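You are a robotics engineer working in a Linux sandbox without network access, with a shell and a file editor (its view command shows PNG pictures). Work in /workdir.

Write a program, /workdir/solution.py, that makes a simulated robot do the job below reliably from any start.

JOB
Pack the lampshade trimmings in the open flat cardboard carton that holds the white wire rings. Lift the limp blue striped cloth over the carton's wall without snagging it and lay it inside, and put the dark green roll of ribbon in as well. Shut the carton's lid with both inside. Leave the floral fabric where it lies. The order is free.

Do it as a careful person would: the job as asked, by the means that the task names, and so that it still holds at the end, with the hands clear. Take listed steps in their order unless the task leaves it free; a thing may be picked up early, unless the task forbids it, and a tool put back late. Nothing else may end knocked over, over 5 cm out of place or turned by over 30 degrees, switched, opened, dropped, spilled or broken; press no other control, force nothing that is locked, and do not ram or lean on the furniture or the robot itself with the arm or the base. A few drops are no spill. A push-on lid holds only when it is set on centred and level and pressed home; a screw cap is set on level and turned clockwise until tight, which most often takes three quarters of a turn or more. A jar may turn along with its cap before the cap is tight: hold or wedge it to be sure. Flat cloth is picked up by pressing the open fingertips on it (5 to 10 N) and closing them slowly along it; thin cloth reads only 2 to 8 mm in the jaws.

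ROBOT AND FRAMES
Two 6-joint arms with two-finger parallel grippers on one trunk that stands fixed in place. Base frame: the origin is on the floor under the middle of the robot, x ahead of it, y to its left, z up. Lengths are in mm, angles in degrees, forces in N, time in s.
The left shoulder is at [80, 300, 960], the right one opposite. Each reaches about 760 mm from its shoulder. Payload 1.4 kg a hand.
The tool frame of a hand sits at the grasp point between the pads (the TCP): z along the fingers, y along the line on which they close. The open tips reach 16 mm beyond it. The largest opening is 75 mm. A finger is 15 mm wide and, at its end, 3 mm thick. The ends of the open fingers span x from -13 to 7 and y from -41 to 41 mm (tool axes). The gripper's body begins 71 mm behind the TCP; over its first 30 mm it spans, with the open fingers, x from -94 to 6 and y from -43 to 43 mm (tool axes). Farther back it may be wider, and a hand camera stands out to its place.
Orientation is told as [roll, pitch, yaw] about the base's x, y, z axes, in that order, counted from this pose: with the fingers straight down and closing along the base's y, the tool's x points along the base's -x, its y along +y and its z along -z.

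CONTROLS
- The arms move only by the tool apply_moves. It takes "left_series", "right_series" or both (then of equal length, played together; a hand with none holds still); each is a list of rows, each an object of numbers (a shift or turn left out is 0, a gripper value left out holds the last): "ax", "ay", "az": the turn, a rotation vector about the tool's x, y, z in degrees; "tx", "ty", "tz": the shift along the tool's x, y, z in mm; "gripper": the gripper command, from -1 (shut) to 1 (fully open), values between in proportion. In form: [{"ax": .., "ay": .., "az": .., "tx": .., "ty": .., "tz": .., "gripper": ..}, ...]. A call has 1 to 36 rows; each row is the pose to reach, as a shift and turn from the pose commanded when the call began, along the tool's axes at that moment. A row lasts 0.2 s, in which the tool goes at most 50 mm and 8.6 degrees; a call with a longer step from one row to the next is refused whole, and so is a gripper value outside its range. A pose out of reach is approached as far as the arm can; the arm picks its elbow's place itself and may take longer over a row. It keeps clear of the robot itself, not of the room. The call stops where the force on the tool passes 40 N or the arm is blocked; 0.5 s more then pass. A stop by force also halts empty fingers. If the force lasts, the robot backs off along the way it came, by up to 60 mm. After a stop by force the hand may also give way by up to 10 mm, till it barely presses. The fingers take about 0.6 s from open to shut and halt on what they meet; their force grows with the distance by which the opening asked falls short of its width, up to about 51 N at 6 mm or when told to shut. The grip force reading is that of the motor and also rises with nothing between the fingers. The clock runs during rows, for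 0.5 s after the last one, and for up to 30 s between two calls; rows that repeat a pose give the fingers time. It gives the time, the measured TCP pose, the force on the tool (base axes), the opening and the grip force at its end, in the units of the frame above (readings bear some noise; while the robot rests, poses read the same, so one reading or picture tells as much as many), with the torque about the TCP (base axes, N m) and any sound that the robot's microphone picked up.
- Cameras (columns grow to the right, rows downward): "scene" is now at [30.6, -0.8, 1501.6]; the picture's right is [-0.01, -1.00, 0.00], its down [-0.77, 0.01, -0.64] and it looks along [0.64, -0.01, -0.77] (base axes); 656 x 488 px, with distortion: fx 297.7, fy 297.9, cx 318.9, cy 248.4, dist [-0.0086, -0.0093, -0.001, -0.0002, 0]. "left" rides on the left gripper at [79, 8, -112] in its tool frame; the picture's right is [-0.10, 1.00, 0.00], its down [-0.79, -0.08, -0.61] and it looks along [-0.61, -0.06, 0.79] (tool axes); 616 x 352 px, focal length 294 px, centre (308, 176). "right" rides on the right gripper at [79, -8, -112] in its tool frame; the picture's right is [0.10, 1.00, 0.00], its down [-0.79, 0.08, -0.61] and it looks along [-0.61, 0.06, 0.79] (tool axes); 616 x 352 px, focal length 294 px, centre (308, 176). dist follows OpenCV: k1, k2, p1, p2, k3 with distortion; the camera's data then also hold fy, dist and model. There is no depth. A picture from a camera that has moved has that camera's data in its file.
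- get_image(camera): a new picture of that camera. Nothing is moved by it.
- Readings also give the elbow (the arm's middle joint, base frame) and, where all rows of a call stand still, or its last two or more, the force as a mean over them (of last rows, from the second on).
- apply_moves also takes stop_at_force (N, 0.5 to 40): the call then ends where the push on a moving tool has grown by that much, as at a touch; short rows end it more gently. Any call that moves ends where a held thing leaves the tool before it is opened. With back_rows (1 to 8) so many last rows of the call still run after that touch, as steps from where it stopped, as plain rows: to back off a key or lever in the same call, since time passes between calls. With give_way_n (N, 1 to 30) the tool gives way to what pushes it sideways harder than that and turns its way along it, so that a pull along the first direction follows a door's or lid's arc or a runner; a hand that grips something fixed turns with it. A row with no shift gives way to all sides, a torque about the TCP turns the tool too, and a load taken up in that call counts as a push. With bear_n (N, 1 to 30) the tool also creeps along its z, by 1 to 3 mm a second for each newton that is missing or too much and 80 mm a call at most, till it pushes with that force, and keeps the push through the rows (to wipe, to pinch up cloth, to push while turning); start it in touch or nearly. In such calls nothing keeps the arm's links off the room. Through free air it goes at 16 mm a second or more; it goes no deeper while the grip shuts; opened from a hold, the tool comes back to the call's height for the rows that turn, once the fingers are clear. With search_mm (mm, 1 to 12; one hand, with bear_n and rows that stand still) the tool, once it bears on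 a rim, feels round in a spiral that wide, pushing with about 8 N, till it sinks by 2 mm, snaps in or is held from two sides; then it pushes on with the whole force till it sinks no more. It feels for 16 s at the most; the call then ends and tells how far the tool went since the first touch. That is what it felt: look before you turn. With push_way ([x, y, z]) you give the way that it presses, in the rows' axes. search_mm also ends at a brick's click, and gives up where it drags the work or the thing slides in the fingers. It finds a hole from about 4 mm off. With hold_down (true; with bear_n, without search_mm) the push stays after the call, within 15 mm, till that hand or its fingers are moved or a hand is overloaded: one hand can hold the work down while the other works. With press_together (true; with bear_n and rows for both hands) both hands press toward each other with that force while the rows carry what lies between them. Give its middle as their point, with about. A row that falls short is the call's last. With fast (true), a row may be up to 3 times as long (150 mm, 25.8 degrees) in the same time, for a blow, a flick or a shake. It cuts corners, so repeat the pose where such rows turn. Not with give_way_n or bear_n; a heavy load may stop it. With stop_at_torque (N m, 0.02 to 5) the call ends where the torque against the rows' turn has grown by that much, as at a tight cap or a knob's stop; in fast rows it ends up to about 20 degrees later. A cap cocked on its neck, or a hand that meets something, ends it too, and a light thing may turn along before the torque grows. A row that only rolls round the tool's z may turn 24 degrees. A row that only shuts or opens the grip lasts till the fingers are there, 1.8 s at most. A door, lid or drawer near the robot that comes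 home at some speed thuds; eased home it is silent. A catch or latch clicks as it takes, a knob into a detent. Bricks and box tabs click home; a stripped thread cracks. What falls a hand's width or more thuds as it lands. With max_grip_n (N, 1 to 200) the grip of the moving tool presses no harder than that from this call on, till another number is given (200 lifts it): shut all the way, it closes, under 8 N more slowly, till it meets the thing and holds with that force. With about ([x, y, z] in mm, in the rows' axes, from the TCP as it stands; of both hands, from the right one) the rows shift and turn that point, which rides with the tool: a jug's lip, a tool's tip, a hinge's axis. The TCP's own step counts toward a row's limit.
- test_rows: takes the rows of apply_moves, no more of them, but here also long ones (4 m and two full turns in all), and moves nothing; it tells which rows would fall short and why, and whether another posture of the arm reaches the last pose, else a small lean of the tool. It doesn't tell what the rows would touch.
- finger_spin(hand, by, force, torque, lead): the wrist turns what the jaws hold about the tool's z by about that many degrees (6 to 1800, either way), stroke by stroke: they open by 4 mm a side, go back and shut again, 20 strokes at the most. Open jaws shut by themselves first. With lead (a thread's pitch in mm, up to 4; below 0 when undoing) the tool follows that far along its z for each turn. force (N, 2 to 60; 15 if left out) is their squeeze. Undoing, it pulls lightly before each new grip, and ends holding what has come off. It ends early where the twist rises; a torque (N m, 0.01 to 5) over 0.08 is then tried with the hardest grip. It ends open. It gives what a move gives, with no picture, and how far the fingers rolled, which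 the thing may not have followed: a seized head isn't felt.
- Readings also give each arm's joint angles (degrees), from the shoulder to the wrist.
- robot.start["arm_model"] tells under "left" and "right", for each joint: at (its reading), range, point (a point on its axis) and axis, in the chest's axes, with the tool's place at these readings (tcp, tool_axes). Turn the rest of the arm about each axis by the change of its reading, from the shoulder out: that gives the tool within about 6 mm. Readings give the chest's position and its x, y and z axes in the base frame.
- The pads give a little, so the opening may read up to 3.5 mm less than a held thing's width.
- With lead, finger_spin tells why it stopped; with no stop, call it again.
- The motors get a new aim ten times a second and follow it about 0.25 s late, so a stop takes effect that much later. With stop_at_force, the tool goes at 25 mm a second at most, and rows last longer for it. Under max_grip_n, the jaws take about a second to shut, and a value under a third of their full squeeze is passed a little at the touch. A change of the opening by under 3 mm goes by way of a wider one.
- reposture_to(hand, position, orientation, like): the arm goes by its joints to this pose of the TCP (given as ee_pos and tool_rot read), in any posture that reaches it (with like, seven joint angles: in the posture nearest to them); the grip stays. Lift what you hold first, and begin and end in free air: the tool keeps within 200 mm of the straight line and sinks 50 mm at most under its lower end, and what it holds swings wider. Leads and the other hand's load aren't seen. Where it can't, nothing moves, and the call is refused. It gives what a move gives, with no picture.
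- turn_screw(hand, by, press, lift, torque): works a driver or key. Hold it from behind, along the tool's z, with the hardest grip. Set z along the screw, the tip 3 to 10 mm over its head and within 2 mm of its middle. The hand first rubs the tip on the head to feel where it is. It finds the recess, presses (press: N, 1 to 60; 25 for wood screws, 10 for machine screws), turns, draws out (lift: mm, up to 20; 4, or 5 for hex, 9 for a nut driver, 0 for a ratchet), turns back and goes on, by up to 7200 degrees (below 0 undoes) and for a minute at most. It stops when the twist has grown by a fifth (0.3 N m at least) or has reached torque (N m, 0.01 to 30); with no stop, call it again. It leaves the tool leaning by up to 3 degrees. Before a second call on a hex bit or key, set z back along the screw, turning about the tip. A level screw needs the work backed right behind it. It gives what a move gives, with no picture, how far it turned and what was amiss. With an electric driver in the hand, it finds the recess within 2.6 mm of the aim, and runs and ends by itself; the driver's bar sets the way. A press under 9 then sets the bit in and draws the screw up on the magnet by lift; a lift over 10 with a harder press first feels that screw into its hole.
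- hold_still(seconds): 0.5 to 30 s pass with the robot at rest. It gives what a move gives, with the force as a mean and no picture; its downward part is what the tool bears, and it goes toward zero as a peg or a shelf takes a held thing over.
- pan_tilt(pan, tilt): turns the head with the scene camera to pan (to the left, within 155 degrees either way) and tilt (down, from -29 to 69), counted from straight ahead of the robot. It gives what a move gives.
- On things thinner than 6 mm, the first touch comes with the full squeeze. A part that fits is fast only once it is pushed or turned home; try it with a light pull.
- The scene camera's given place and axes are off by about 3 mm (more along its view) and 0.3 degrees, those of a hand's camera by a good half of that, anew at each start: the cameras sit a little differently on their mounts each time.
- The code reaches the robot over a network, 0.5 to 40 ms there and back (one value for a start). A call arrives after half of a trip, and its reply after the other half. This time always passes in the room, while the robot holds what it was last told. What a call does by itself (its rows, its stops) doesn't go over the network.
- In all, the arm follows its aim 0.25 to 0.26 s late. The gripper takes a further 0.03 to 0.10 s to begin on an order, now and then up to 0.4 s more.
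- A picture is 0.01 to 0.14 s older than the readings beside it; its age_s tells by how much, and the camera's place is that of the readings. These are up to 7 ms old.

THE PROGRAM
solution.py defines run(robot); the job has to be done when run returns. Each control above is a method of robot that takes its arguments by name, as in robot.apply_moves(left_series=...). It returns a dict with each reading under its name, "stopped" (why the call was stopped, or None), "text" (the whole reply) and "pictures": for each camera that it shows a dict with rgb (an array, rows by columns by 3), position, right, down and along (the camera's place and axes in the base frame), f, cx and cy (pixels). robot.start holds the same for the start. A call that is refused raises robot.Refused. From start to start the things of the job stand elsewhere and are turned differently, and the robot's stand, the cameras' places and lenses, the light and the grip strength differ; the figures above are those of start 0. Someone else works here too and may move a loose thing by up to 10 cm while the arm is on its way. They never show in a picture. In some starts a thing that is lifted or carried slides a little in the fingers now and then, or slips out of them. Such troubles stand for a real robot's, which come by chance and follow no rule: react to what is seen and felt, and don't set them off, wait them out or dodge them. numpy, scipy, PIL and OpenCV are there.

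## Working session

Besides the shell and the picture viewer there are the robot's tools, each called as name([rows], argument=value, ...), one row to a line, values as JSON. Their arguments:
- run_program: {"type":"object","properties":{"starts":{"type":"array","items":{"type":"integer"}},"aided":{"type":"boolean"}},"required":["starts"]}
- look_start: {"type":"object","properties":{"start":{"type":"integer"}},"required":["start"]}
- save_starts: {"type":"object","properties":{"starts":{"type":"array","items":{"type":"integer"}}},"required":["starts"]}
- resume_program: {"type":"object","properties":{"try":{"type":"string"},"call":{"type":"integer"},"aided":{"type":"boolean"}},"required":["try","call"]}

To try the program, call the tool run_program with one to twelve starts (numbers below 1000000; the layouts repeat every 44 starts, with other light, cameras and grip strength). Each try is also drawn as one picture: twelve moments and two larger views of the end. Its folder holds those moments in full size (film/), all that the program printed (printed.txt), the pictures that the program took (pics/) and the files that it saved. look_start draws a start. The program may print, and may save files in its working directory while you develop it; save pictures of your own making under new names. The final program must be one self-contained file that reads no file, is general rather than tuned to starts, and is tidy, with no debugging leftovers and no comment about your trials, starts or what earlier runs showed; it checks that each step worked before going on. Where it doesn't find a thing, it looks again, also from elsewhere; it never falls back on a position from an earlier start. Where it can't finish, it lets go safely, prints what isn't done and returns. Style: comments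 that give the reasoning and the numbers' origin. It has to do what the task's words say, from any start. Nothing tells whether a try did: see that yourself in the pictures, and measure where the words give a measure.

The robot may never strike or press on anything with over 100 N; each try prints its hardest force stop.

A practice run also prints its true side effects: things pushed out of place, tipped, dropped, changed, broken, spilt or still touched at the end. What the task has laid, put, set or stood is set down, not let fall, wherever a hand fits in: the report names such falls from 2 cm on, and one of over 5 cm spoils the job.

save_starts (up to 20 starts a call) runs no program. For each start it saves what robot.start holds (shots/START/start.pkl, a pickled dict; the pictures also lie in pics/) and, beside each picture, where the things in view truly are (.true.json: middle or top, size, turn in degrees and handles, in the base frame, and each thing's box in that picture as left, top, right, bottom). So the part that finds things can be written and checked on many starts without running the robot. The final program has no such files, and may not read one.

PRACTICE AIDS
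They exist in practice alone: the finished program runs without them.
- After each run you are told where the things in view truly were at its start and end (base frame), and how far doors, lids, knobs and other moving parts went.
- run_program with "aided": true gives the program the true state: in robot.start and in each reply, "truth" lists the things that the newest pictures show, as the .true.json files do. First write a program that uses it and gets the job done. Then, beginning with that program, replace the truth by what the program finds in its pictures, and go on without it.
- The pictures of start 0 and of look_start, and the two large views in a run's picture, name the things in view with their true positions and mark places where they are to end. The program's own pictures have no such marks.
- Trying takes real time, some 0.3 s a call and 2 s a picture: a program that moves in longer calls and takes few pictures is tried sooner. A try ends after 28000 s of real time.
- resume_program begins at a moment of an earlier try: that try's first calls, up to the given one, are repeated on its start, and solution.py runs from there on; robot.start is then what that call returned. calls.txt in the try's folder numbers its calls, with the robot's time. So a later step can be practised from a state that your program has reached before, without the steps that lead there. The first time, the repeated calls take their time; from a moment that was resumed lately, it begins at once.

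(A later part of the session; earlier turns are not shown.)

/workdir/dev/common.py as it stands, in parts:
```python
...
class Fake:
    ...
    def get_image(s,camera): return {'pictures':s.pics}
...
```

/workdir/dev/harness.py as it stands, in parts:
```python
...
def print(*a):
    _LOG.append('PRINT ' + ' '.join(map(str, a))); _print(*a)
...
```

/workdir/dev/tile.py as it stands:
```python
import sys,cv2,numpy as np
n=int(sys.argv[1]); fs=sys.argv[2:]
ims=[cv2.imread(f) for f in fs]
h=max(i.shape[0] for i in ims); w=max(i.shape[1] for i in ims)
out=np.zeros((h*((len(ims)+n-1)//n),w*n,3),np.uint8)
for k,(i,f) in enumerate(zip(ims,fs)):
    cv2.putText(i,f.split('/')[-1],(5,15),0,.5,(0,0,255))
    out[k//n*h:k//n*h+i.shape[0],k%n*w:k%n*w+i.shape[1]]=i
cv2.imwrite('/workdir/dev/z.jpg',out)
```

View /workdir/dev/z.jpg

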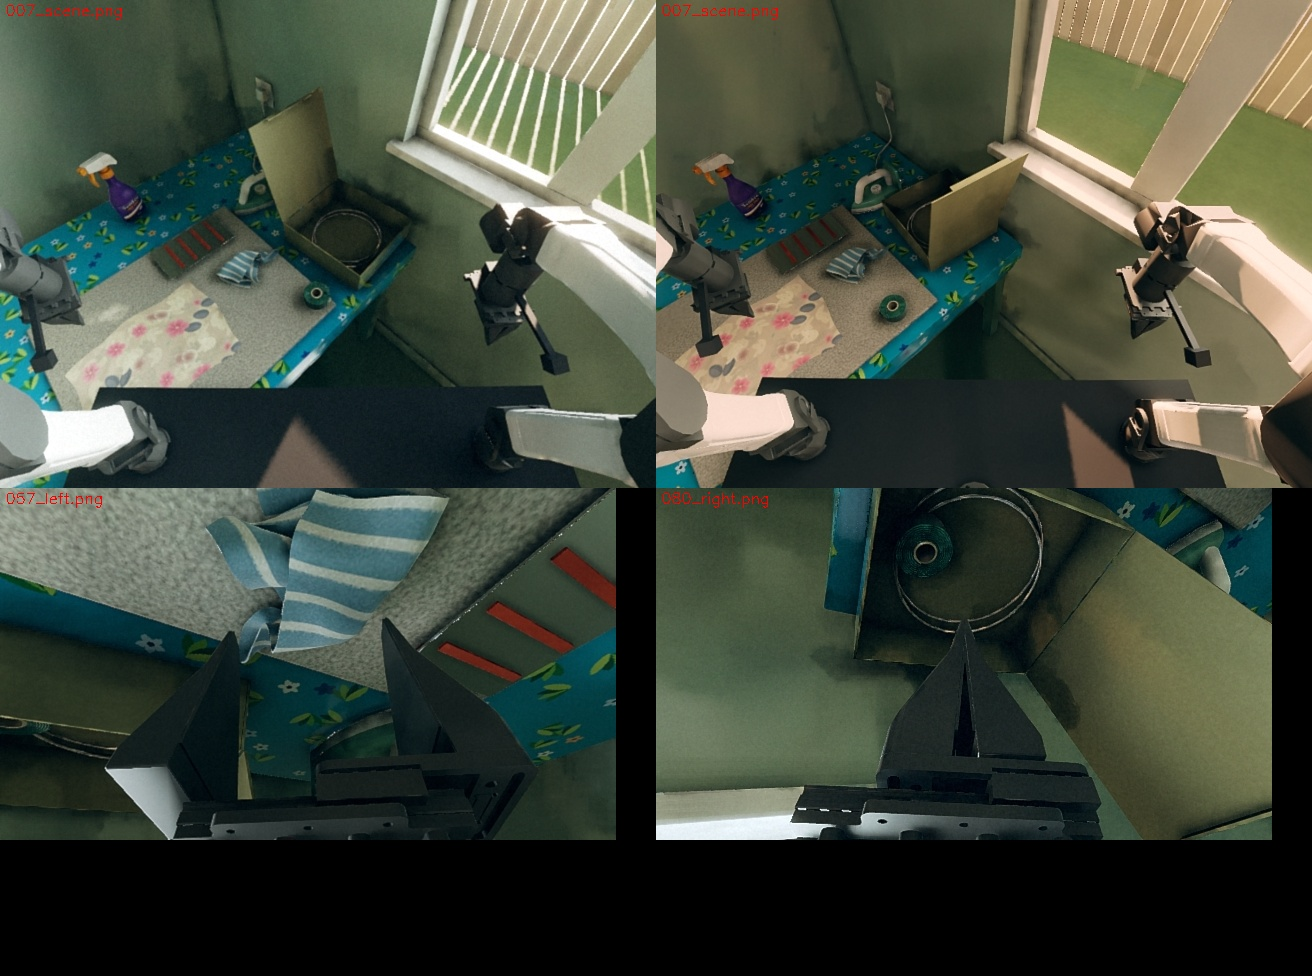

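```bash
cd /workdir && R=runs/028_start1053/pics; python3 dev/tile.py 3 $R/050_scene.png $R/053_scene.png $R/066_scene.png $R/070_scene.png $R/077_scene.png $R/085_left.png $R/090_scene.png $R/160_scene.png $R/170_scene.png; cut -c1-150 runs/028_start1053/calls.txt | sed -n 45,90p
```

```text
45 61.0 s get_image
46 63.1 s get_image
47 67.9 s apply_moves
48 69.4 s apply_moves
49 69.4 s get_image
50 71.0 s apply_moves
51 71.7 s apply_moves
52 72.4 s apply_moves
53 73.1 s apply_moves
54 73.8 s apply_moves
55 81.0 s apply_moves
56 84.4 s apply_moves
57 84.4 s get_image
58 84.5 s get_image
59 93.0 s apply_moves
60 93.0 s get_image
61 98.6 s apply_moves
62 99.8 s apply_moves
63 103.0 s apply_moves
64 109.2 s apply_moves
65 109.2 s get_image
66 111.1 s get_image
67 114.1 s apply_moves
68 114.1 s get_image
69 114.8 s apply_moves
70 117.3 s apply_moves
71 121.7 s apply_moves
72 121.7 s get_image
73 122.4 s apply_moves
74 126.1 s apply_moves
75 128.0 s get_image
76 129.5 s get_image
77 132.5 s apply_moves
78 132.5 s get_image
79 133.3 s apply_moves
80 135.8 s apply_moves
81 139.6 s apply_moves
82 139.6 s get_image
83 140.4 s apply_moves
84 143.9 s apply_moves
85 150.3 s apply_moves
86 151.6 s apply_moves
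87 151.6 s get_image
88 153.2 s apply_moves
89 157.5 s apply_moves
90 157.5 s get_image
```

View /workdir/dev/z.jpg

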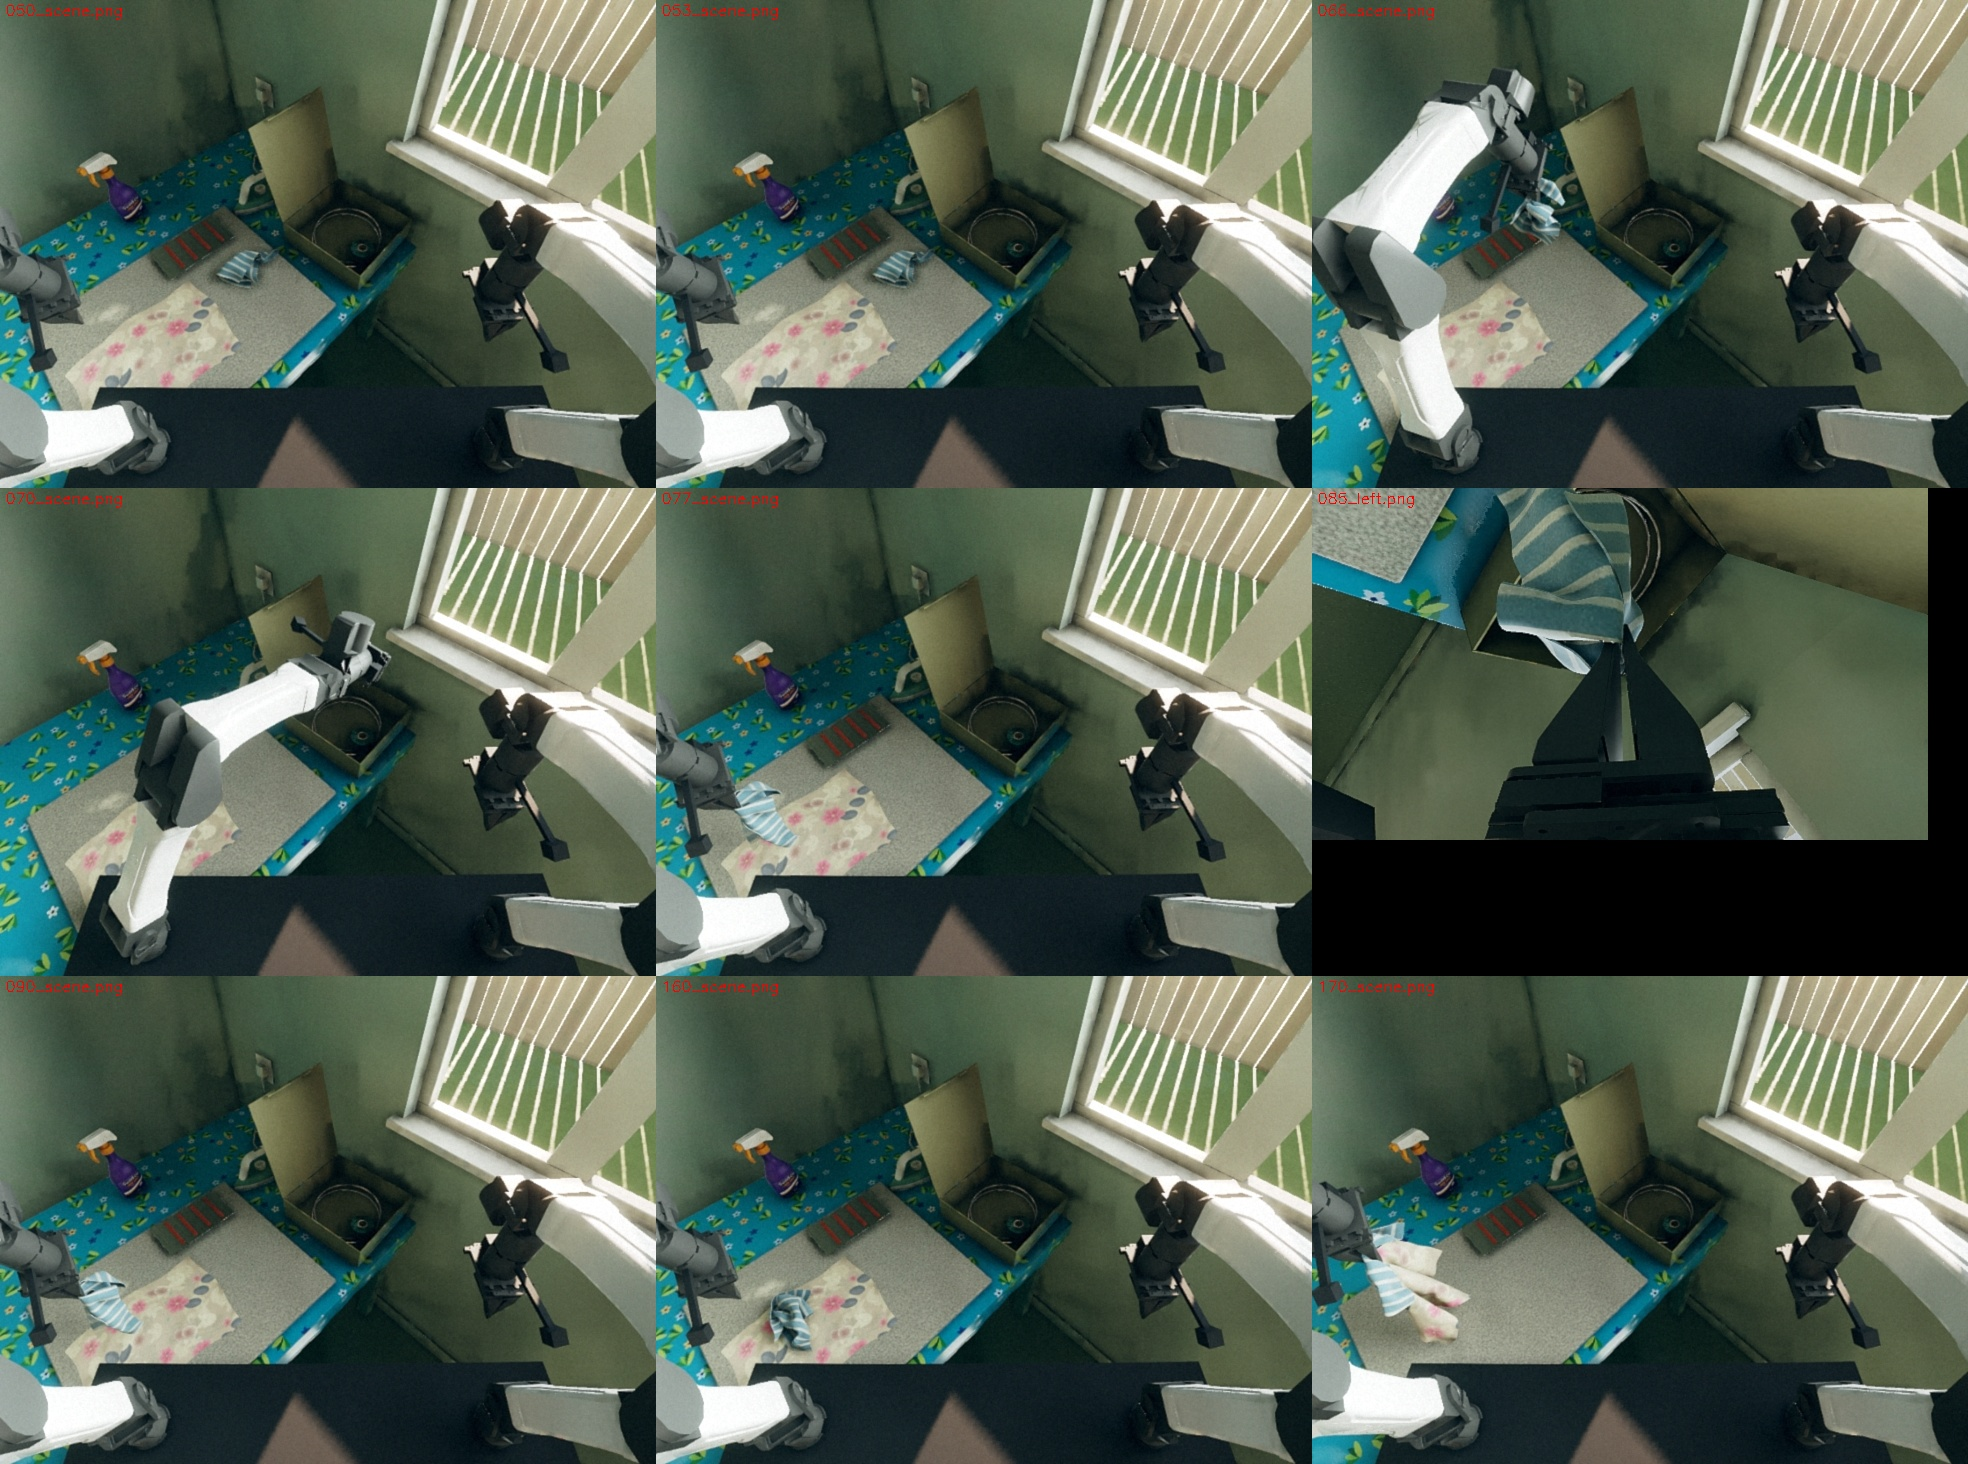

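```bash
cd /workdir && cat src/d_plan.py src/e_move.py; ls runs/028_start1053/film; cat runs/028_start1053/pics/070_scene.json | head -c 600
```

```text
# ---------------------------------------------------------------- planning

CLUTTER_Z = 875.0    # the iron, the tallest thing near the work, is 115 mm high


def box_distance(coordinates, low, high):
    """From points, given as one array for each coordinate, to a box; negative inside it."""
    beyond = np.array([np.maximum(a - c, c - b) for c, a, b in zip(coordinates, low, high)])
    return np.sqrt((np.maximum(beyond, 0) ** 2).sum(0)) + np.minimum(beyond.max(0), 0)


@dataclass(frozen=True)
class Room:
    """What the arms keep clear of."""
    carton: Carton
    walls: tuple          # (outward direction, distance) pairs
    sweep: float = 0.0    # after a push, the lid may be up to this much lower than last seen

    def distance(self, hand, points, lid=None):
        """From points to the carton's walls, its lid, the room's walls and the rest of the robot."""
        x, y, z = np.moveaxis(self.carton.to_own(points), -1, 0)
        gap = np.hypot(box_distance((x, y), (-HALF_X, -HALF_Y), (HALF_X, HALF_Y)), np.maximum(z - RIM_Z, 0))
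        ahead, above = HALF_Y - y, z - RIM_Z
        highest = np.radians(self.carton.lid if lid is None else lid)
        a = np.clip(np.arctan2(above, ahead), highest - np.radians(self.sweep), highest)
        in_lid = (x, ahead * np.cos(a) + above * np.sin(a), above * np.cos(a) - ahead * np.sin(a))
        # The lid counts as 10 mm thick on its inner side, where the tab stands out at its end.
        gap = np.minimum(gap, box_distance(in_lid, (-HALF_X, 0, -10), (HALF_X, LID_LENGTH, 3)))
        for box in (((-300, -PLATE_Y, 0), (PLATE_X, PLATE_Y, PLATE_Z)), PARKED_BOX[other(hand)]):
            gap = np.minimum(gap, box_distance(np.moveaxis(points, -1, 0), *box))
        for direction, distance in self.walls:
            gap = np.minimum(gap, distance - points @ direction)
        return gap


def other(hand):
    return "left" if hand == "right" else "right"


# Parked, the arms are folded near their shoulders, out of the head's view of the work.
PARKED = {"left": joints("left", vectors(260, 430, 970), attitude(33, 10))[0],
          "right": joints("right", vectors(225, -300, 960), attitude(0, 0))[0]}


def parked_box(hand):
    centres, radii = arm_spheres(hand, PARKED[hand], FULL_OPENING)
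    return (centres - radii[:, None]).min(0), (centres + radii[:, None]).max(0)


PARKED_BOX = {hand: parked_box(hand) for hand in SIDE}


def short_of(value, wanted, scale):
    return (np.maximum(wanted - value, 0) / scale) ** 2


AWKWARD = 40.0    # a way that costs this much is worth a search for a better one
UNSAFE = 100.0    # plans that cost this much are not carried out


def risk(gap, slack):
    """The cost of passing obstacles by `gap` with `slack` of reach to spare.

    The carton's place is known to about 8 mm and the hand's to as much, so 30 mm are comfortable
    and under 8 mm are not acceptable.
    """
    return (short_of(gap, 30, 5) + short_of(slack, 22, 5)
            + UNSAFE * (short_of(gap, 9, 1) + short_of(slack, 7, 1)))


def optimise(cost, low, high, size=150, rounds=14, runs=2):
    """The cheapest numbers between low and high, by the cross-entropy method, and their cost."""
    low, high = np.array(low, float), np.array(high, float)
    rng, results = np.random.default_rng(0), []
    for _ in range(runs):
        guesses = rng.uniform(low, high, (4 * size, len(low)))
        guesses[0] = (low + high) / 2
        for _ in range(rounds):
            costs = cost(guesses)
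            best = guesses[np.argsort(costs)[:size // 6]]
            spread = rng.normal(size=(size, len(best))) @ (best - best.mean(0)) / np.sqrt(len(best))
            guesses = np.clip(np.vstack([best, rng.choice(best[:6], size) + 0.8 * spread]), low, high)
        results.append((best[0], costs.min()))
    return min(results, key=lambda result: result[1])


@dataclass(frozen=True)
class Thing:
    name: str
    load: tuple       # spheres (depth under the TCP, radius) that it fills while it is carried
    carry_z: float    # the TCP's height at which it passes the carton's wall with room to spare
    width: tuple      # the least and the most that the jaws read when they hold it
    release: float    # the opening that lets it go
    leans: tuple      # of the hand, worth trying for the grip


# The roll reads 63 mm, or 29 if it has fallen on its side. Gripped with the lean that a far carton
# will need, it arrives there level.
ROLL = Thing("ribbon roll", ((0, 36),), RIM_Z + 70, (20, 72), FULL_OPENING, (0, 25))
# Pinched in its middle, the cloth hangs up to 155 mm deep and stands out by some 70 mm. A stretched
# arm stays 20 mm under its aim.
CLOTH = Thing("striped cloth", ((25, 65), (100, 55)), RIM_Z + 210, (1, 20), 50.0, (0,))


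@dataclass(frozen=True)
class Stroke:
    """A run of tool poses for one hand. It begins in free air and ends at the work."""
    hand: str
    positions: np.ndarray
    axes: np.ndarray
    cost: float

    def entry(self):
        return joints(self.hand, self.positions[0], self.axes[0])[0]


def best_stroke(hand, poses, cost, low, high):
    """`poses` turns rows of numbers into runs of poses, and `cost` rates numbers and poses."""
    numbers, least = optimise(lambda x: cost(x.T, *poses(x.T[..., None])), low, high)
    positions, axes = poses(numbers[:, None])
    return Stroke(hand, positions, axes, least)


def descent(hand, bottom, top_z, swing, lean, roll, more_lean):
    """Poses straight down to `bottom`. Higher up the wrist needs more lean for the same place."""
    share = np.linspace(1, 0, 7)
    positions = bottom + UP * (share * (top_z - bottom[..., 2]))[..., None]
    axes = turn(2, bearing(hand, bottom)) @ turn(1, -more_lean * share**2) @ attitude(swing, lean, roll)
    return np.broadcast_to(positions, axes.shape[:-1]), axes


def stroke_risk(room, hand, positions, axes, opening):
    q, slack = joints(hand, positions, axes)
    centres, radii = arm_spheres(hand, q, opening)
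    gaps = room.distance(hand, centres) - radii
    heights = (centres[..., 2] - radii - MAT_Z)[..., TIP_SPHERES:]
    # The table's height is known better than the carton's place, by some 12 mm.
    return risk(np.minimum(gaps.min((-2, -1)), heights.min((-2, -1)) + 12), slack.min(-1))


def approach(positions, axes):
    """The empty hand's way to the bottom of a descent.

    It begins 125 mm up the line of the fingers and 30 mm to the camera's side, where the camera has
    the whole thing in view. The last 55 mm, from above the crumpled cloth, go straight down.
    """
    axes = np.repeat(axes[..., -1:, :, :], 5, -3)
    back = (125 * axes[..., 2] / axes[..., 2:, 2] + 30 * axes[..., 0]) * [1, 1, 0]
    share, height = np.array([[1, 0.5, 0, 0, 0], [125, 90, 55, 25, 0]])[..., None]
    return positions[..., -1:, :] + share * back + height * UP, axes


def plan_pick(room, hand, thing, place, lean=0):
    """Down onto a place with level fingertips, as near to `lean` as the reach allows."""
    def poses(x):
        return descent(hand, place + TIP * UP, thing.carry_z, x[0], x[1], 0, x[2])

    def cost(x, *lift):
        in_and_out = [np.concatenate(both, 1) for both in zip(approach(*lift), lift)]
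        return (stroke_risk(room, hand, *in_and_out, FULL_OPENING)
                + (x[0] / 40) ** 2 + ((x[1] - lean) / 14) ** 2 + (lean / 20) ** 2 + (x[2] / 30) ** 2)

    return best_stroke(hand, poses, cost, (-110, -20, 0), (110, 40, 35))


def plan_put(room, hand, thing, held_up, roll_place):
    """Down into the carton. `held_up` is what was upright in the thing, in the tool's axes.

    The roll goes in level and toward a corner, which leaves the middle to the cloth.
    """
    def poses(x):
        return descent(hand, room.carton.to_base(vectors(*x[:3])), thing.carry_z, *x[3:])

    def cost(x, positions, axes):
        total = stroke_risk(room, hand, positions, axes, thing.release) + (x[6] / 30) ** 2
        to_walls = np.array([HALF_X - np.abs(x[0]), HALF_Y - np.abs(x[1])])
        finger_slope = np.degrees(np.arcsin(axes[:, -1, 2, 1]))
        if thing is ROLL:
            tipped = np.degrees(np.arccos(np.clip(axes[:, -1, 2] @ held_up, -1, 1)))
            return (total + (tipped / 8) ** 2 + (finger_slope / 8) ** 2 + (x[4] / 40) ** 2
                    + short_of(to_walls - ROLL_RADIUS, 28, 4).sum(0) + short_of(np.hypot(x[0], x[1]), 90, 25)
                    + ((x[3] + x[5]) / 90) ** 2)
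        if roll_place is not None:
            apart = np.linalg.norm((positions[:, -1] - roll_place)[:, :2], axis=-1)
            total = total + short_of(apart, 100, 20)
        return (total + short_of(to_walls, 120, 12).sum(0) + ((x[2] - lowest) / 10) ** 2
                + (x[4] / 25) ** 2 + (finger_slope / 25) ** 2 + ((x[3] + x[5]) / 90) ** 2)

    lowest = FLOOR_Z + (TIP if thing is ROLL else 32)
    highest = lowest + (1 if thing is ROLL else 25)
    return best_stroke(hand, poses, cost, (-85, -95, lowest, -120, 0, -150, 0), (85, 95, highest, 120, 60, 150, 35))


def share_hidden(carton, place, eyes):
    """How much of the 100 mm round a place the carton hides from each eye, at half its height."""
    ring = carton.to_own(vectors(*(place[:2] + np.vstack([circle(100, 12), circle(40, 8)])).T, RIM_Z - 35))
    return hidden_by_carton(ring, carton.to_own(eyes)[..., None, :], carton.lid).mean(-1)


def plan_look(room, hand, place):
    """A pose in which the hand's camera looks down on a place, past the fingers and the lid."""
    sight = turn(1, -23)[:, 2]    # midway between the picture's top edge and the shut fingers

    def poses(x):
        axes = attitude(bearing(hand, place) + x[0], x[1], x[2])
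        return place - axes @ HAND_CAMERA - x[3][..., None] * (axes @ sight), axes

    def cost(x, positions, axes):
        hidden = share_hidden(room.carton, place, (positions + axes @ HAND_CAMERA)[:, 0])
        return (stroke_risk(room, hand, positions, axes, 0) + short_of(positions[:, 0, 2], CLUTTER_Z + 45, 5)
                + 30 * hidden + 20 * (1 + axes[:, 0, 2] @ sight) + ((x[3] - 430) / 50) ** 2)

    return best_stroke(hand, poses, cost, (-90, -25, -60, 300), (90, 40, 60, 480))


def plan_draw(room, hand, direction):
    """Shut fingertips into the carton, from where they can draw it in a direction by its wall.

    They go ahead of its centre of mass, which the open lid brings 30 mm toward the hinge, so that
    it does not turn. Also gives the way that they have to go from there till they meet the wall.
    """
    def poses(x):
        bottom = room.carton.to_base([0, 30, RIM_Z - 35 + TIP]) + x[0][..., None] * direction
        return descent(hand, bottom, CLUTTER_Z + 45, *x[1:])

    def cost(x, positions, axes):
        return (stroke_risk(room, hand, positions, axes, 0) + ((x[0] - 85) / 20) ** 2
                + (x[2] / 15) ** 2 + ((x[1] + x[3]) / 90) ** 2 + (x[4] / 30) ** 2)

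    stroke = best_stroke(hand, poses, cost, (0, -120, 0, -150, 0), (90, 120, 50, 150, 35))
    centres, radii = arm_spheres(hand, joints(hand, stroke.positions[-1], stroke.axes[-1])[0], 0)
    gaps = room.distance(hand, centres + np.arange(200)[:, None, None] * direction) - radii
    return stroke, (gaps.min(1) < 0).argmax()


def plan_lid_push(room, hand, end):
    """The shut fingertips follow the lid's outer face along its arc, down to the angle `end`.

    The crease yields to under 1 N at 200 mm from the hinge; much nearer to it the light carton would
    slide instead. Pressing home stays well inside the walls, as the carton may overhang the table.
    """
    carton, home = room.carton, end == 0
    share = np.linspace(0, 1, 11)
    angles = carton.lid + 20 + share * (end - carton.lid - 20)
    # While the lid swings it does no harm if the fingers' sides lead the tips by some degrees.
    lids = np.where(angles > carton.lid + 15, carton.lid, np.minimum(angles, carton.lid) - (3 if home else 10))
    pushing = TIP_SPHERES if home else 2 * len(FINGER)

    def poses(x):
        tips = carton.to_base(on_lid(x[0], x[1], angles, 4))
        swing, lean, roll = x[2:5] + x[5:] * share
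        axes = attitude(bearing(hand, tips) + swing, lean, roll)
        return tips - TIP * axes[..., 2], axes

    def cost(x, positions, axes):
        q, slack = joints(hand, positions, axes)
        centres, radii = arm_spheres(hand, q, 0)
        gaps = room.distance(hand, centres, lids[:, None]) - radii
        gaps[:, 1:, :pushing] = np.inf
        over_clutter = np.maximum(centres[..., 2] - CLUTTER_Z, carton.depth_inside(centres) + 100) - radii
        return (risk(np.minimum(gaps, over_clutter).min((1, 2)), slack.min(1))
                + (x[0] / 50) ** 2 + ((x[1] - 205) / 20) ** 2 + (x[2] / 50) ** 2
                + (x[3] / (30 if home else 80)) ** 2 + (x[4] / 90) ** 2 + ((x[5:] / 50) ** 2).sum(0))

    side, far = (65, 215) if home else (95, 240)
    return best_stroke(hand, poses, cost, (-side, 140, -70, 0, -120, -60, -50, -40),
                       (side, far, 70, 100, 120, 60, 50, 40))


def plan_route(room, hand, start, goal, opening, load=()):
    """Joint angles along a smooth way from start to goal that keeps clear, or None.

    The way is a cubic curve, and the search moves its two inner control points.
    """
    def curve(bends, count):
        t = np.linspace(0, 1, count)[:, None]
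        return (start + t * (goal - start)
                + 3 * t * (1 - t) * ((1 - t) * bends[..., None, :6] + t * bends[..., None, 6:]))

    def gaps(q):
        centres, radii = arm_spheres(hand, q, opening)
        # Ways begin and end 30 mm over the clutter, which is enough: its height is well known.
        gap = (np.minimum(room.distance(hand, centres), centres[..., 2] - CLUTTER_Z + 20) - radii).min(-1)
        for depth, radius in load:
            centre = tool_pose(hand, q)[0] - depth * UP
            gap = np.minimum(gap, np.minimum(room.distance(hand, centre), centre[..., 2] - RIM_Z + 20) - radius)
        return gap

    def cost(bends):
        q = curve(bends, 20)
        # Near a straight elbow or a wrist at right angles, small tool steps need large joint steps.
        slack = np.minimum(q - JOINT_LOW - [0, 0, 25, 0, 10, 0], JOINT_HIGH - [0, 0, 0, 0, 10, 0] - q).min(-1)
        gap, height = gaps(q)[:, 1:-1], tool_pose(hand, q)[0][..., 2]
        # A load stays low, so that it does not fall far if it slips.
        climb = (height.max(1) - height[:, 0]) * bool(load)
        return (short_of(gap, 40, 8).mean(1) + short_of(gap.min(1), 30, 5) + short_of(slack, 3, 0.5).sum(1)
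                + (bends ** 2).sum(1) / 60 ** 2 + climb / 50)

    ends = min(gaps(start), gaps(goal))
    bends = np.zeros(12)
    if gaps(curve(bends, 80)).min() < min(ends - 1, 40):
        bends, _ = optimise(cost, [-90] * 12, [90] * 12, size=100, rounds=18)
    way = curve(bends, 80)
    return way if gaps(way).min() > min(ends - 5, 8) else None


# ---------------------------------------------------------------- moving

class Trouble(Exception):
    """A step did not work. The robot withdraws, looks again and begins it anew."""


class Arm:
    """One arm. Rows count from the pose last commanded, so that pose (`aim`) is kept here."""

    def __init__(self, robot, hand):
        self.robot, self.hand = robot, hand
        self.read(robot.start)
        self.reset_aim()
        self.stroke = None    # the one that the hand is in, and has to leave the way it came
        self.clicked = False

    def read(self, reply):
        self.position = np.array(reply[f"{self.hand}_ee_pos"], float)
        rotation = Rotation.from_euler("xyz", reply[f"{self.hand}_tool_rot"], degrees=True)
        self.axes = rotation.as_matrix() @ FINGERS_DOWN
        self.joints = np.delete(np.array(reply[f"{self.hand}_joint angles"], float), 2)
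        self.opening = reply[f"{self.hand}_width"]

    def reset_aim(self):
        """Take the pose read for the one commanded. In free air they differ by 4 mm, in touch by 10."""
        self.aim, self.aim_axes = self.position, self.axes

    def play(self, poses):
        """One row for each (position, axes, opening or None), at most 36 to a call."""
        for first in range(0, len(poses), 36):
            rows = []
            for position, axes, opening in poses[first:first + 36]:
                shift = (position - self.aim) @ self.aim_axes
                spin = Rotation.from_matrix(self.aim_axes.T @ axes).as_rotvec(degrees=True)
                rows.append(dict(zip(("tx", "ty", "tz", "ax", "ay", "az"), map(float, (*shift, *spin)))))
                if opening is not None:
                    rows[-1]["gripper"] = float(2 * opening / FULL_OPENING - 1)
            reply = self.robot.apply_moves(**{f"{self.hand}_series": rows})
            self.read(reply)
            self.clicked |= "click" in reply["text"]
            self.aim, self.aim_axes = position, axes
            # A press leaves the hand up to 45 mm off its aim. A stop commands the pose reached.
            if reply["stopped"] or np.linalg.norm(self.position - self.aim) > 60:
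                self.reset_aim()
                raise Trouble(reply["stopped"] or f"the {self.hand} hand has not got there")

    def follow(self, positions, axes, pace=40.0, opening=None):
        """Along poses at up to `pace` mm a row, easing in and out so that a load does not swing.

        A degree counts as 5.2 mm, which keeps a row's turn under its limit of 8.6 degrees.
        """
        positions = np.vstack([self.aim, positions])
        turns = Rotation.from_matrix([self.aim_axes, *axes])
        steps = np.maximum(np.linalg.norm(np.diff(positions, axis=0), axis=1),
                           5.2 * np.degrees((turns[:-1].inv() * turns[1:]).magnitude()))
        gone = np.append(0, np.cumsum(steps + 1e-6))
        count = int(np.ceil(gone[-1] / pace))
        speeds = np.ones(1) if count == 1 else np.array([0.5, *np.ones(count - 1), 0.5])
        marks = np.minimum(np.cumsum(speeds) / speeds.sum(), 1) * gone[-1]
        places = np.column_stack([np.interp(marks, gone, c) for c in positions.T])
        self.play([(*pose, opening) for pose in zip(places, Slerp(gone, turns)(marks).as_matrix())])

    def shift(self, by, pace=20.0, opening=None):
        self.follow([self.aim + by], [self.aim_axes], pace, opening)

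    def withdraw(self):
        """Back along the stroke to its beginning in free air."""
        if self.stroke is not None:
            positions, axes = self.stroke.positions, self.stroke.axes
            behind = max(np.linalg.norm(positions - self.position, axis=1).argmin() - 1, 0)
            self.follow(positions[behind::-1], axes[behind::-1], 22)
            self.stroke = None

    def set_opening(self, *openings):
        self.play([(self.aim, self.aim_axes, opening) for opening in openings])

    def settle_at(self, target, tolerance):
        """Friction leaves the soft arm some mm off its aim, so aim off the other way.

        A quick short step may go twice as far as told, hence slowly and by 0.7 of the error only.
        """
        for _ in range(5):
            error = target - self.position
            if np.abs(error * [1, 1, 0.4]).max() < tolerance:
                break
            self.shift(0.7 * error, pace=4)

    def lag(self):
        return self.position[2] - self.aim[2]

    def lower_to_touch(self, lowest, step=5.0):
        """Down in steps till the hand stalls twice running, or has fallen three more steps behind.

        The force reading is swamped by friction, but the arm is a spring of about 0.3 to 0.8 N a mm,
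        so a step that it does not follow presses with a few newtons only. Friction alone also stalls
        it where it reverses, but never holds it two steps above its aim.
        """
        stalls, most = 0, max(self.lag(), step) + 3 * step
        while self.position[2] > lowest and self.lag() < (most if stalls < 2 else 2 * step):
            before = self.position[2]
            self.shift(-step * UP)
            stalls = stalls + 1 if before - self.position[2] < 0.45 * step else 0


00_0s.png
01_31s.png
02_61s.png
03_84s.png
04_126s.png
05_159s.png
06_218s.png
07_265s.png
08_295s.png
09_297s.png
10_328s.png
11_345s.png
{"position": [27.2, 0.1, 1496.9], "right": [0.0003, -1.0, 0.0], "down": [-0.8084, -0.0003, -0.5886], "along": [0.5886, 0.0002, -0.8084], "f": 310.1, "cx": 318.9, "cy": 248.4, "fy": 310.4, "dist": [-0.0086, -0.0093, -0.001, -0.0002, 0], "model": "radial", "age_s": 0.025}
```

```bash
cd /workdir && cat src/b_arm.py; cat dev/build.sh; cat dev/harness.py 2>/dev/null || ls dev
```

```text
# ---------------------------------------------------------------- the arms' geometry

# Link lengths and joint ranges, from robot.start["arm_model"] (its third joint is fixed).
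FOOT = np.array([60.0, 300.0, 960.0])        # the left arm's upright axis at shoulder height
SHOULDER_OUT, UPPER_ARM, FOREARM, FOREARM_SKEW, WRIST = 20.0, 264.0, 252.3, 13.77, 74.0
WRIST_TO_TCP = np.array([44.0, 0.0, 166.3])
JOINT_LOW = np.array([-148.0, -88.0, 2.0, -88.0, 2.0, -118.0])
JOINT_HIGH = np.array([173.0, 118.0, 175.0, 88.0, 178.0, 118.0])
PLATE_X, PLATE_Y, PLATE_Z = 165.0, 410.0, 893.0    # front, sides and top of the plate they stand on
FULL_OPENING = 75.0
HAND_CAMERA = np.array([79.0, 0.0, -112.0])  # in the tool's axes
TIP = 16.0                                   # the fingertips beyond the TCP


def foot(hand):
    return FOOT * [1, SIDE[hand], 1]


def bearing(hand, point):
    """The heading from the arm's upright axis to a point."""
    d = point - foot(hand)
    return np.degrees(np.arctan2(d[..., 1], d[..., 0]))


def chain(hand, q):
    """Shoulder, elbow, wrist pitch joint, wrist centre and TCP at joints q, each with its axes."""
    s = SIDE[hand]
    plane = turn(2, -s * q[..., 0])
    upper = plane @ turn(1, q[..., 1])
    fore = upper @ turn(1, q[..., 2] - FOREARM_SKEW)
    wrist = upper @ turn(1, q[..., 2] + q[..., 3])
    tool = wrist @ turn(0, s * (90 - q[..., 4])) @ turn(2, -s * q[..., 5])
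    steps = [foot(hand) + SHOULDER_OUT * plane[..., 0], UPPER_ARM * upper[..., 2],
             FOREARM * fore[..., 2], WRIST * wrist[..., 2], tool @ WRIST_TO_TCP]
    return list(zip(np.cumsum(steps, 0), (upper, fore, wrist, wrist, tool)))


def tool_pose(hand, q):
    return chain(hand, q)[-1]


def joints(hand, position, axes):
    """Joint angles for tool poses, and the slack: how far each pose is from being out of reach.

    The slack is the least of the mm left before the arm is stretched and of the degrees left to a
    joint's end, counted as 3 mm each (about what a degree of the wrist moves the fingertips).
    """
    s = SIDE[hand]
    centre = position - axes @ WRIST_TO_TCP
    heading = bearing(hand, centre)
    plane = turn(2, heading)
    out, across, x, z = plane[..., 0], plane[..., 1], axes[..., 0], axes[..., 2]
    link = unit(z - dot(z, across)[..., None] * across)
    span = centre - WRIST * link - foot(hand) - SHOULDER_OUT * out
    length = np.linalg.norm(span, axis=-1)
    bend = np.arccos(np.clip((length**2 - UPPER_ARM**2 - FOREARM**2) / (2 * UPPER_ARM * FOREARM), -1, 1))
    shoulder = (np.arctan2(dot(span, out), span[..., 2])
                - np.arctan2(FOREARM * np.sin(bend), UPPER_ARM + FOREARM * np.cos(bend)))
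    elbow = bend + np.radians(FOREARM_SKEW)
    pitch = np.arctan2(dot(link, out), link[..., 2]) % (2 * np.pi) - shoulder - elbow
    yaw = np.pi / 2 + s * np.arcsin(np.clip(dot(z, across), -1, 1))
    unrolled = np.cross(across, link)
    roll = -s * np.arctan2(dot(np.cross(unrolled, x), z), dot(unrolled, x))
    q = np.degrees(np.stack([-s * np.radians(heading), shoulder, elbow, pitch, yaw, roll], -1))
    to_end = np.minimum(q - JOINT_LOW, JOINT_HIGH - q).min(-1)
    return q, np.minimum(UPPER_ARM + FOREARM - length, 3 * to_end)


# Spheres (x, y, z, radius) in tool axes, from the gripper's stated spans and side views of it.
# A finger's y counts outward from its pad.
FINGER = np.array([[-3, 1, 9, 7], [-8, 3, -8, 12], [-16, 4, -30, 19], [-14, 9, -58, 22],
                   [-45, 9, -58, 22], [-75, 10, -72, 23], [-4, 23, -74, 13], [-84, 23, -74, 13]], float)
PALM = np.array([[x, y, -88, 21] for x in (-12, -44, -76) for y in (-38, 38)]
                + [[-44, 0, -115, 38], [-44, 0, -155, 34], [-44, 0, -195, 36], [-80, 0, -108, 20],
                   [15, 3, -120, 11], [35, 4, -121, 11], [55, 6, -122, 11], [88, 9, -124, 21]], float)
TIP_SPHERES = 6      # the first spheres of arm_spheres(): the last 45 mm of both fingers


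def arm_spheres(hand, q, opening):
    """Centres (..., n, 3) and radii (n) of spheres that cover the hand and the arm."""
    (shoulder, _), (elbow, fore), (pitch, wrist), (centre, _), (tcp, tool) = chain(hand, q)
    finger = FINGER + [0, opening / 2, 0, 0]
    fingers = np.stack([finger, finger * [1, -1, 1, 1]], 1).reshape(-1, 4)
    local = np.vstack([fingers, PALM * [1, SIDE[hand], 1, 1]])
    crank = elbow + fore @ [-58.0, 0.0, 14.0]    # the forearm starts 60 mm beside the elbow's axis
    links = [(centre + wrist @ [-66.0, 0.0, -12.0], 43), (pitch, 42), (elbow, 55), (crank, 55)]
    links += [(crank + k * (pitch - crank), 38) for k in (0.2, 0.36, 0.52, 0.68, 0.84)]
    links += [(shoulder + k * (elbow - shoulder), 42) for k in (0.4, 0.6, 0.8)]
    on_tool = tcp[..., None, :] + local[:, :3] @ np.swapaxes(tool, -1, -2)
    return (np.concatenate([on_tool, np.stack([c for c, _ in links], -2)], -2),
            np.concatenate([local[:, 3], [r for _, r in links]]))


# ---------------------------------------------------------------- the carton

@dataclass(frozen=True)
class Carton:
    """Its own x runs along the hinge, which is on the rim at +y; its z counts from the floor."""
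    x: float
    y: float
    yaw: float
    lid: float

    def to_base(self, points):
        return np.asarray(points) @ turn(2, self.yaw).T + [self.x, self.y, 0]

    def to_own(self, points):
        return (np.asarray(points) - [self.x, self.y, 0]) @ turn(2, self.yaw)

    def is_near(self, poses):
        """Whether poses (x, y, yaw) differ from its own by no more than two pictures of it may."""
        return (np.abs(np.asarray(poses) - [self.x, self.y, self.yaw]) < [15, 15, 5]).all(-1)

    def depth_inside(self, points):
        """How far within the walls points lie, seen from above (negative outside)."""
        return ([HALF_X, HALF_Y] - np.abs(self.to_own(points)[..., :2])).min(-1)


def on_lid(along, out, angle, off=0.0):
    """In the carton's axes: a point `out` from the hinge and `off` the lid's outer face."""
    c, s = np.cos(np.radians(angle)), np.sin(np.radians(angle))
    return vectors(along, HALF_Y - out * c + off * s, RIM_Z + out * s + off * c)


@dataclass(frozen=True)
class Sill:
    """The window sill beside the table. It runs from its far corner back past the robot."""
    corner: np.ndarray
    outward: np.ndarray
    onward: np.ndarray

    def clearance(self, carton):
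        """By how much the lid will pass it on its way down; negative where it would catch on it."""
        swept = grid((-HALF_X, HALF_X), np.linspace(0, LID_LENGTH, 40), np.linspace(0, carton.lid, 50))
        offsets = carton.to_base(on_lid(*swept.T)) - self.corner
        abreast = (offsets @ self.onward < 15) & (offsets[:, 2] > -8) & (offsets[:, 2] < 28)
        return np.min(-offsets[abreast] @ self.outward, initial=np.inf)


cd /workdir; cat src/*.py dev/harness.py $1 > solution.py; python3 -m py_compile solution.py; date


# ================= development harness =================
import pickle as _pk, time as _tm, sys as _sys
_run = run
_LOG = []
def _fmt(v):
    if isinstance(v, Stroke): return f'{v.hand} cost {v.cost:.1f} end {v.positions[-1].round()} lean {np.degrees(np.arccos(-v.axes[-1][2,2])):.0f} q {joints(v.hand, v.positions[-1], v.axes[-1])[0].round()}'
    if isinstance(v, Carton): return f'carton {v.x:.0f} {v.y:.0f} yaw {(v.yaw+180)%360-180:.1f} lid {v.lid:.1f}'
    if isinstance(v, np.ndarray): return str(v.round(1).tolist()) if v.size <= 12 else f'{v.shape} mean {v.reshape(-1, v.shape[-1]).mean(0).round()}' if v.ndim == 2 and v.shape[1] < 8 else str(v.shape)
    if isinstance(v, tuple): return ', '.join(map(_fmt, v))
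    if isinstance(v, (float, np.floating)): return f'{v:.2f}'
    return str(v)
def _wrap(name):
    f = globals()[name]
    def g(*a, **k):
        t = _tm.process_time(); r = f(*a, **k)
        if name != 'plan_route' or r is None: _LOG.append(f'      {name}: {_fmt(r)} ({_tm.process_time() - t:.1f}s)')
        return r
    globals()[name] = g
for _n in [n for n in list(globals()) if n.startswith(('find_', 'plan_', 'fit_', 'judge_'))]: _wrap(_n)
_print = print
def print(*a):
    _LOG.append('PRINT ' + ' '.join(map(str, a))); _print(*a)
class _Proxy:
    def __init__(s, robot):
        s._r = robot; s.start = robot.start; s.Refused = robot.Refused; s.n = 0; s.last = robot.start; s.views = []; s.tr = ''
    def __getattr__(s, name):
        def call(**k):
            s.n += 1
            fr = _sys._getframe(1); who = []
            while fr and len(who) < 5: who.append(fr.f_code.co_name); fr = fr.f_back
            who = '<'.join([w for w in who if w not in ('play', 'follow')][:2])
            try: r = getattr(s._r, name)(**k)
            except s.Refused as e:
                _LOG.append(f'{s.n} REFUSED {name} {e}'); raise
            if name == 'get_image':
                s.views.append((s.n, k['camera'], who, {a: b for a, b in s.last.items() if a.startswith(('left', 'right'))}, r.get('truth')))
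                _LOG.append(f'{s.n} image {k["camera"]} {who}')
            else:
                s.last = r
                h = 'left' if 'left_series' in k or k.get('hand') == 'left' else 'right'
                extra = [l for l in r['text'].split('\n') if not l.startswith(('left', 'right', 'chest', 'head', 'clock'))]
                _LOG.append(f"{s.n} t={r['clock']:.1f} {who} {h[0]} {r[h+'_ee_pos']} F{r[h+'_force']} w {r[h+'_width']} g {r[h+'_grasp_force']} {r['stopped'] or ''} {extra or ''}")
            if r.get('truth'):
                T = {x['name']: x for x in r['truth']}
                tr = '; '.join(f"{n.split()[-1]} " + (str(T[n]['now']) if 'now' in T[n] else f"{[int(c) for c in T[n]['centre']]} {T[n].get('tilt', T[n].get('top_z'))} {min([p[2] for p in T[n].get('own_corners', []) + T[n].get('corners', [])], default='')}") for n in ('ribbon roll', 'striped rag', 'ring carton', 'ring carton lid') if n in T)
                if tr != s.tr: _LOG.append('         TRUE ' + tr); s.tr = tr
            return r
        return call
def run(robot):
    p = _Proxy(robot)
    try: _run(p)
    finally:
        open('log.txt', 'w').write('\n'.join(_LOG) + '\n'); _pk.dump(p.views, open('views.pkl', 'wb'))
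```

```bash
cd /workdir && cp solution.py dev/final_028.py && cat > solution.py <<'EOF'
def run(robot):
    print(robot.start['text'][:600])
    robot.get_image(camera='left'); robot.get_image(camera='scene')
EOF
```

```text
(no output)
```

resume_program(try="028_start1053", call=62)

```text
start 1053: the program ran to its end; ended at 100 s after 2 calls; force stops 0; side effects: wiping rag is still touched; picture: runs/029_start1053/film.png
truly, at the start (base frame, mm): ribbon roll middle [398.0, 9.0, 786.0], turned -41.0 degrees; ring carton middle [606.0, -80.0, 798.0], turned -41.0 degrees; striped rag middle [483.0, 204.0, 788.0], its own corners [[428.0, 187.0, 773.0], [434.0, 160.0, 798.0], [543.0, 116.0, 782.0], [440.0, 216.0, 782.0]], 27% lying open; ring carton lid middle [719.0, 50.0, 972.0], turned to 105.1 degrees (shut 0.0, open 120.0); wool pressing mat middle [346.0, 347.0, 766.0], turned -45.0 degrees; floral fabric piece middle [250.0, 387.0, 773.0], its own corners [[28.0, 411.0, 772.0], [278.0, 186.0, 772.0], [451.0, 357.0, 780.0], [203.0, 581.0, 772.0]], 100% lying open; iron rest middle [566.0, 368.0, 779.0], turned 135.0 degrees; wire ring middle [600.0, -78.0, 765.0], turned 139.0 degrees; wire ring middle [615.0, -83.0, 768.0], turned -179.0 degrees; iron dial middle [771.0, 191.0, 807.0], turned to 0.0 degrees (shut 0.0, open 240.0); craft iron middle [760.0, 204.0, 817.0], turned 132.0 degrees; small spray bottle trigger middle [672.0, 614.0, 940.0], turned to -0.0 degrees (shut 0.0, open 20.0); small spray bottle middle [700.0, 601.0, 872.0], turned -25.0 degrees
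truly, at the end (base frame, mm): ribbon roll middle [541.0, -121.0, 781.0], turned -52.0 degrees; ring carton middle [606.0, -80.0, 798.0], turned -41.0 degrees; striped rag middle [620.0, -66.0, 787.0], its own corners [[642.0, -60.0, 765.0], [583.0, -56.0, 764.0], [596.0, -58.0, 765.0], [619.0, -20.0, 785.0]], 21% lying open; ring carton lid middle [719.0, 51.0, 972.0], turned to 105.1 degrees (shut 0.0, open 120.0); wire ring middle [615.0, -83.0, 769.0], turned -179.0 degrees; wire ring middle [600.0, -78.0, 765.0], turned 139.0 degrees; craft iron middle [760.0, 204.0, 817.0], turned 132.0 degrees; iron dial middle [771.0, 191.0, 807.0], turned to 0.0 degrees (shut 0.0, open 240.0)
truly, parts that move: ring carton lid turns from 0 (shut) to 120 (open) degrees: 105.1 at the start, 105.1 to 105.1 on the way, 105.1 at the end; iron dial turns from 0 (shut) to 240 (open) degrees: 0 at the start, 0 to 0 on the way, 0 at the end; small spray bottle trigger turns from 0 (shut) to 20 (open) degrees: -0 at the start, -0 to -0 on the way, -0 at the end
clock: 99.8
left_ee_pos: [624.6, -76.8, 802.4]
left_tool_rot: [41.4, 9.5, -130.4]
left_force: [-0.5, -0.5, 0.0]
left_mean force: [-4.73, 3.59, 1.64]
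left_ft_torque: [0.01, -0.02, 0.0]
left_width: 50.0
left_grasp_force: 0.0
left_joint angles: [38.9, 72.4, 0.0, 46.6, 19.1, 96.1, -97.4]
left_elbow: [270.8, 129.0, 1040.1]
right_ee_pos: [224.1, -298.4, 960.9]
right_tool_rot: [0.2, 0.0, 0.7]
right_force: [1.6, 0.3, 0.5]
right_mean force: [1.64, 0.34, 0.3]
right_ft_torque: [0.08, -0.03, 0.07]
right_width: 0.0
right_grasp_force: 44.8
right_joint angles: [0.4, -13.9, 0.0, 121.1, 72.9, 89.8, -0.3]
right
```

resume_program(try="028_start1053", call=63)

```text
start 1053: the program ran to its end; ended at 103 s after 2 calls; force stops 0; side effects: wiping rag is still touched; picture: runs/030_start1053/film.png
truly, at the start (base frame, mm): ribbon roll middle [398.0, 9.0, 786.0], turned -41.0 degrees; ring carton middle [606.0, -80.0, 798.0], turned -41.0 degrees; striped rag middle [483.0, 204.0, 788.0], its own corners [[428.0, 187.0, 773.0], [434.0, 160.0, 798.0], [543.0, 116.0, 782.0], [440.0, 216.0, 782.0]], 27% lying open; ring carton lid middle [719.0, 50.0, 972.0], turned to 105.1 degrees (shut 0.0, open 120.0); wool pressing mat middle [346.0, 347.0, 766.0], turned -45.0 degrees; floral fabric piece middle [250.0, 387.0, 773.0], its own corners [[28.0, 411.0, 772.0], [278.0, 186.0, 772.0], [451.0, 357.0, 780.0], [203.0, 581.0, 772.0]], 100% lying open; iron rest middle [566.0, 368.0, 779.0], turned 135.0 degrees; wire ring middle [600.0, -78.0, 765.0], turned 139.0 degrees; wire ring middle [615.0, -83.0, 768.0], turned -179.0 degrees; iron dial middle [771.0, 191.0, 807.0], turned to 0.0 degrees (shut 0.0, open 240.0); craft iron middle [760.0, 204.0, 817.0], turned 132.0 degrees; small spray bottle trigger middle [672.0, 614.0, 940.0], turned to -0.0 degrees (shut 0.0, open 20.0); small spray bottle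 middle [700.0, 601.0, 872.0], turned -25.0 degrees
truly, at the end (base frame, mm): ribbon roll middle [541.0, -121.0, 781.0], turned -52.0 degrees; ring carton middle [606.0, -80.0, 798.0], turned -41.0 degrees; striped rag middle [623.0, -73.0, 986.0], its own corners [[613.0, -44.0, 894.0], [595.0, -64.0, 987.0], [584.0, -64.0, 944.0], [634.0, -34.0, 982.0]], 18% lying open; ring carton lid middle [719.0, 51.0, 972.0], turned to 105.1 degrees (shut 0.0, open 120.0); wire ring middle [615.0, -83.0, 769.0], turned -179.0 degrees; wire ring middle [600.0, -78.0, 765.0], turned 139.0 degrees; iron dial middle [771.0, 191.0, 807.0], turned to 0.0 degrees (shut 0.0, open 240.0); craft iron middle [760.0, 204.0, 817.0], turned 132.0 degrees
truly, parts that move: ring carton lid turns from 0 (shut) to 120 (open) degrees: 105.1 at the start, 105.1 to 105.1 on the way, 105.1 at the end; iron dial turns from 0 (shut) to 240 (open) degrees: 0 at the start, 0 to 0 on the way, 0 at the end; small spray bottle trigger turns from 0 (shut) to 20 (open) degrees: -0 at the start, -0 to -0 on the way, -0 at the end
clock: 103.0
left_ee_pos: [624.8, -74.6, 1035.7]
left_tool_rot: [60.5, 10.8, -126.9]
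left_force: [11.0, -9.2, 1.8]
left_ft_torque: [-0.01, 0.17, -0.02]
left_width: 50.0
left_grasp_force: 0.1
left_joint angles: [38.9, 47.8, 0.0, 54.5, 16.9, 97.1, -98.4]
left_elbow: [227.9, 165.0, 1137.0]
right_ee_pos: [223.7, -298.4, 961.0]
right_tool_rot: [0.2, 0.1, 0.7]
right_force: [1.7, 0.7, 0.3]
right_ft_torque: [0.04, -0.01, 0.03]
right_width: 0.0
right_grasp_force: 44.5
right_joint angles: [0.4, -13.9, 0.0, 121.1, 72.9, 89.8, -0.3]
right_elbow: [16.0, -300.1, 1216.2]
left joints allow a turn about the to
```

```bash
cd /workdir && cp dev/final_028.py solution.py; ls -d runs/0[23][09]*1053*; python3 dev/tile.py 2 $(ls runs/029_start1053/pics/*.png | tail -2) $(ls runs/030_start1053/pics/*.png | tail -2)
```

```text
runs/029_start1053
runs/030_start1053
```

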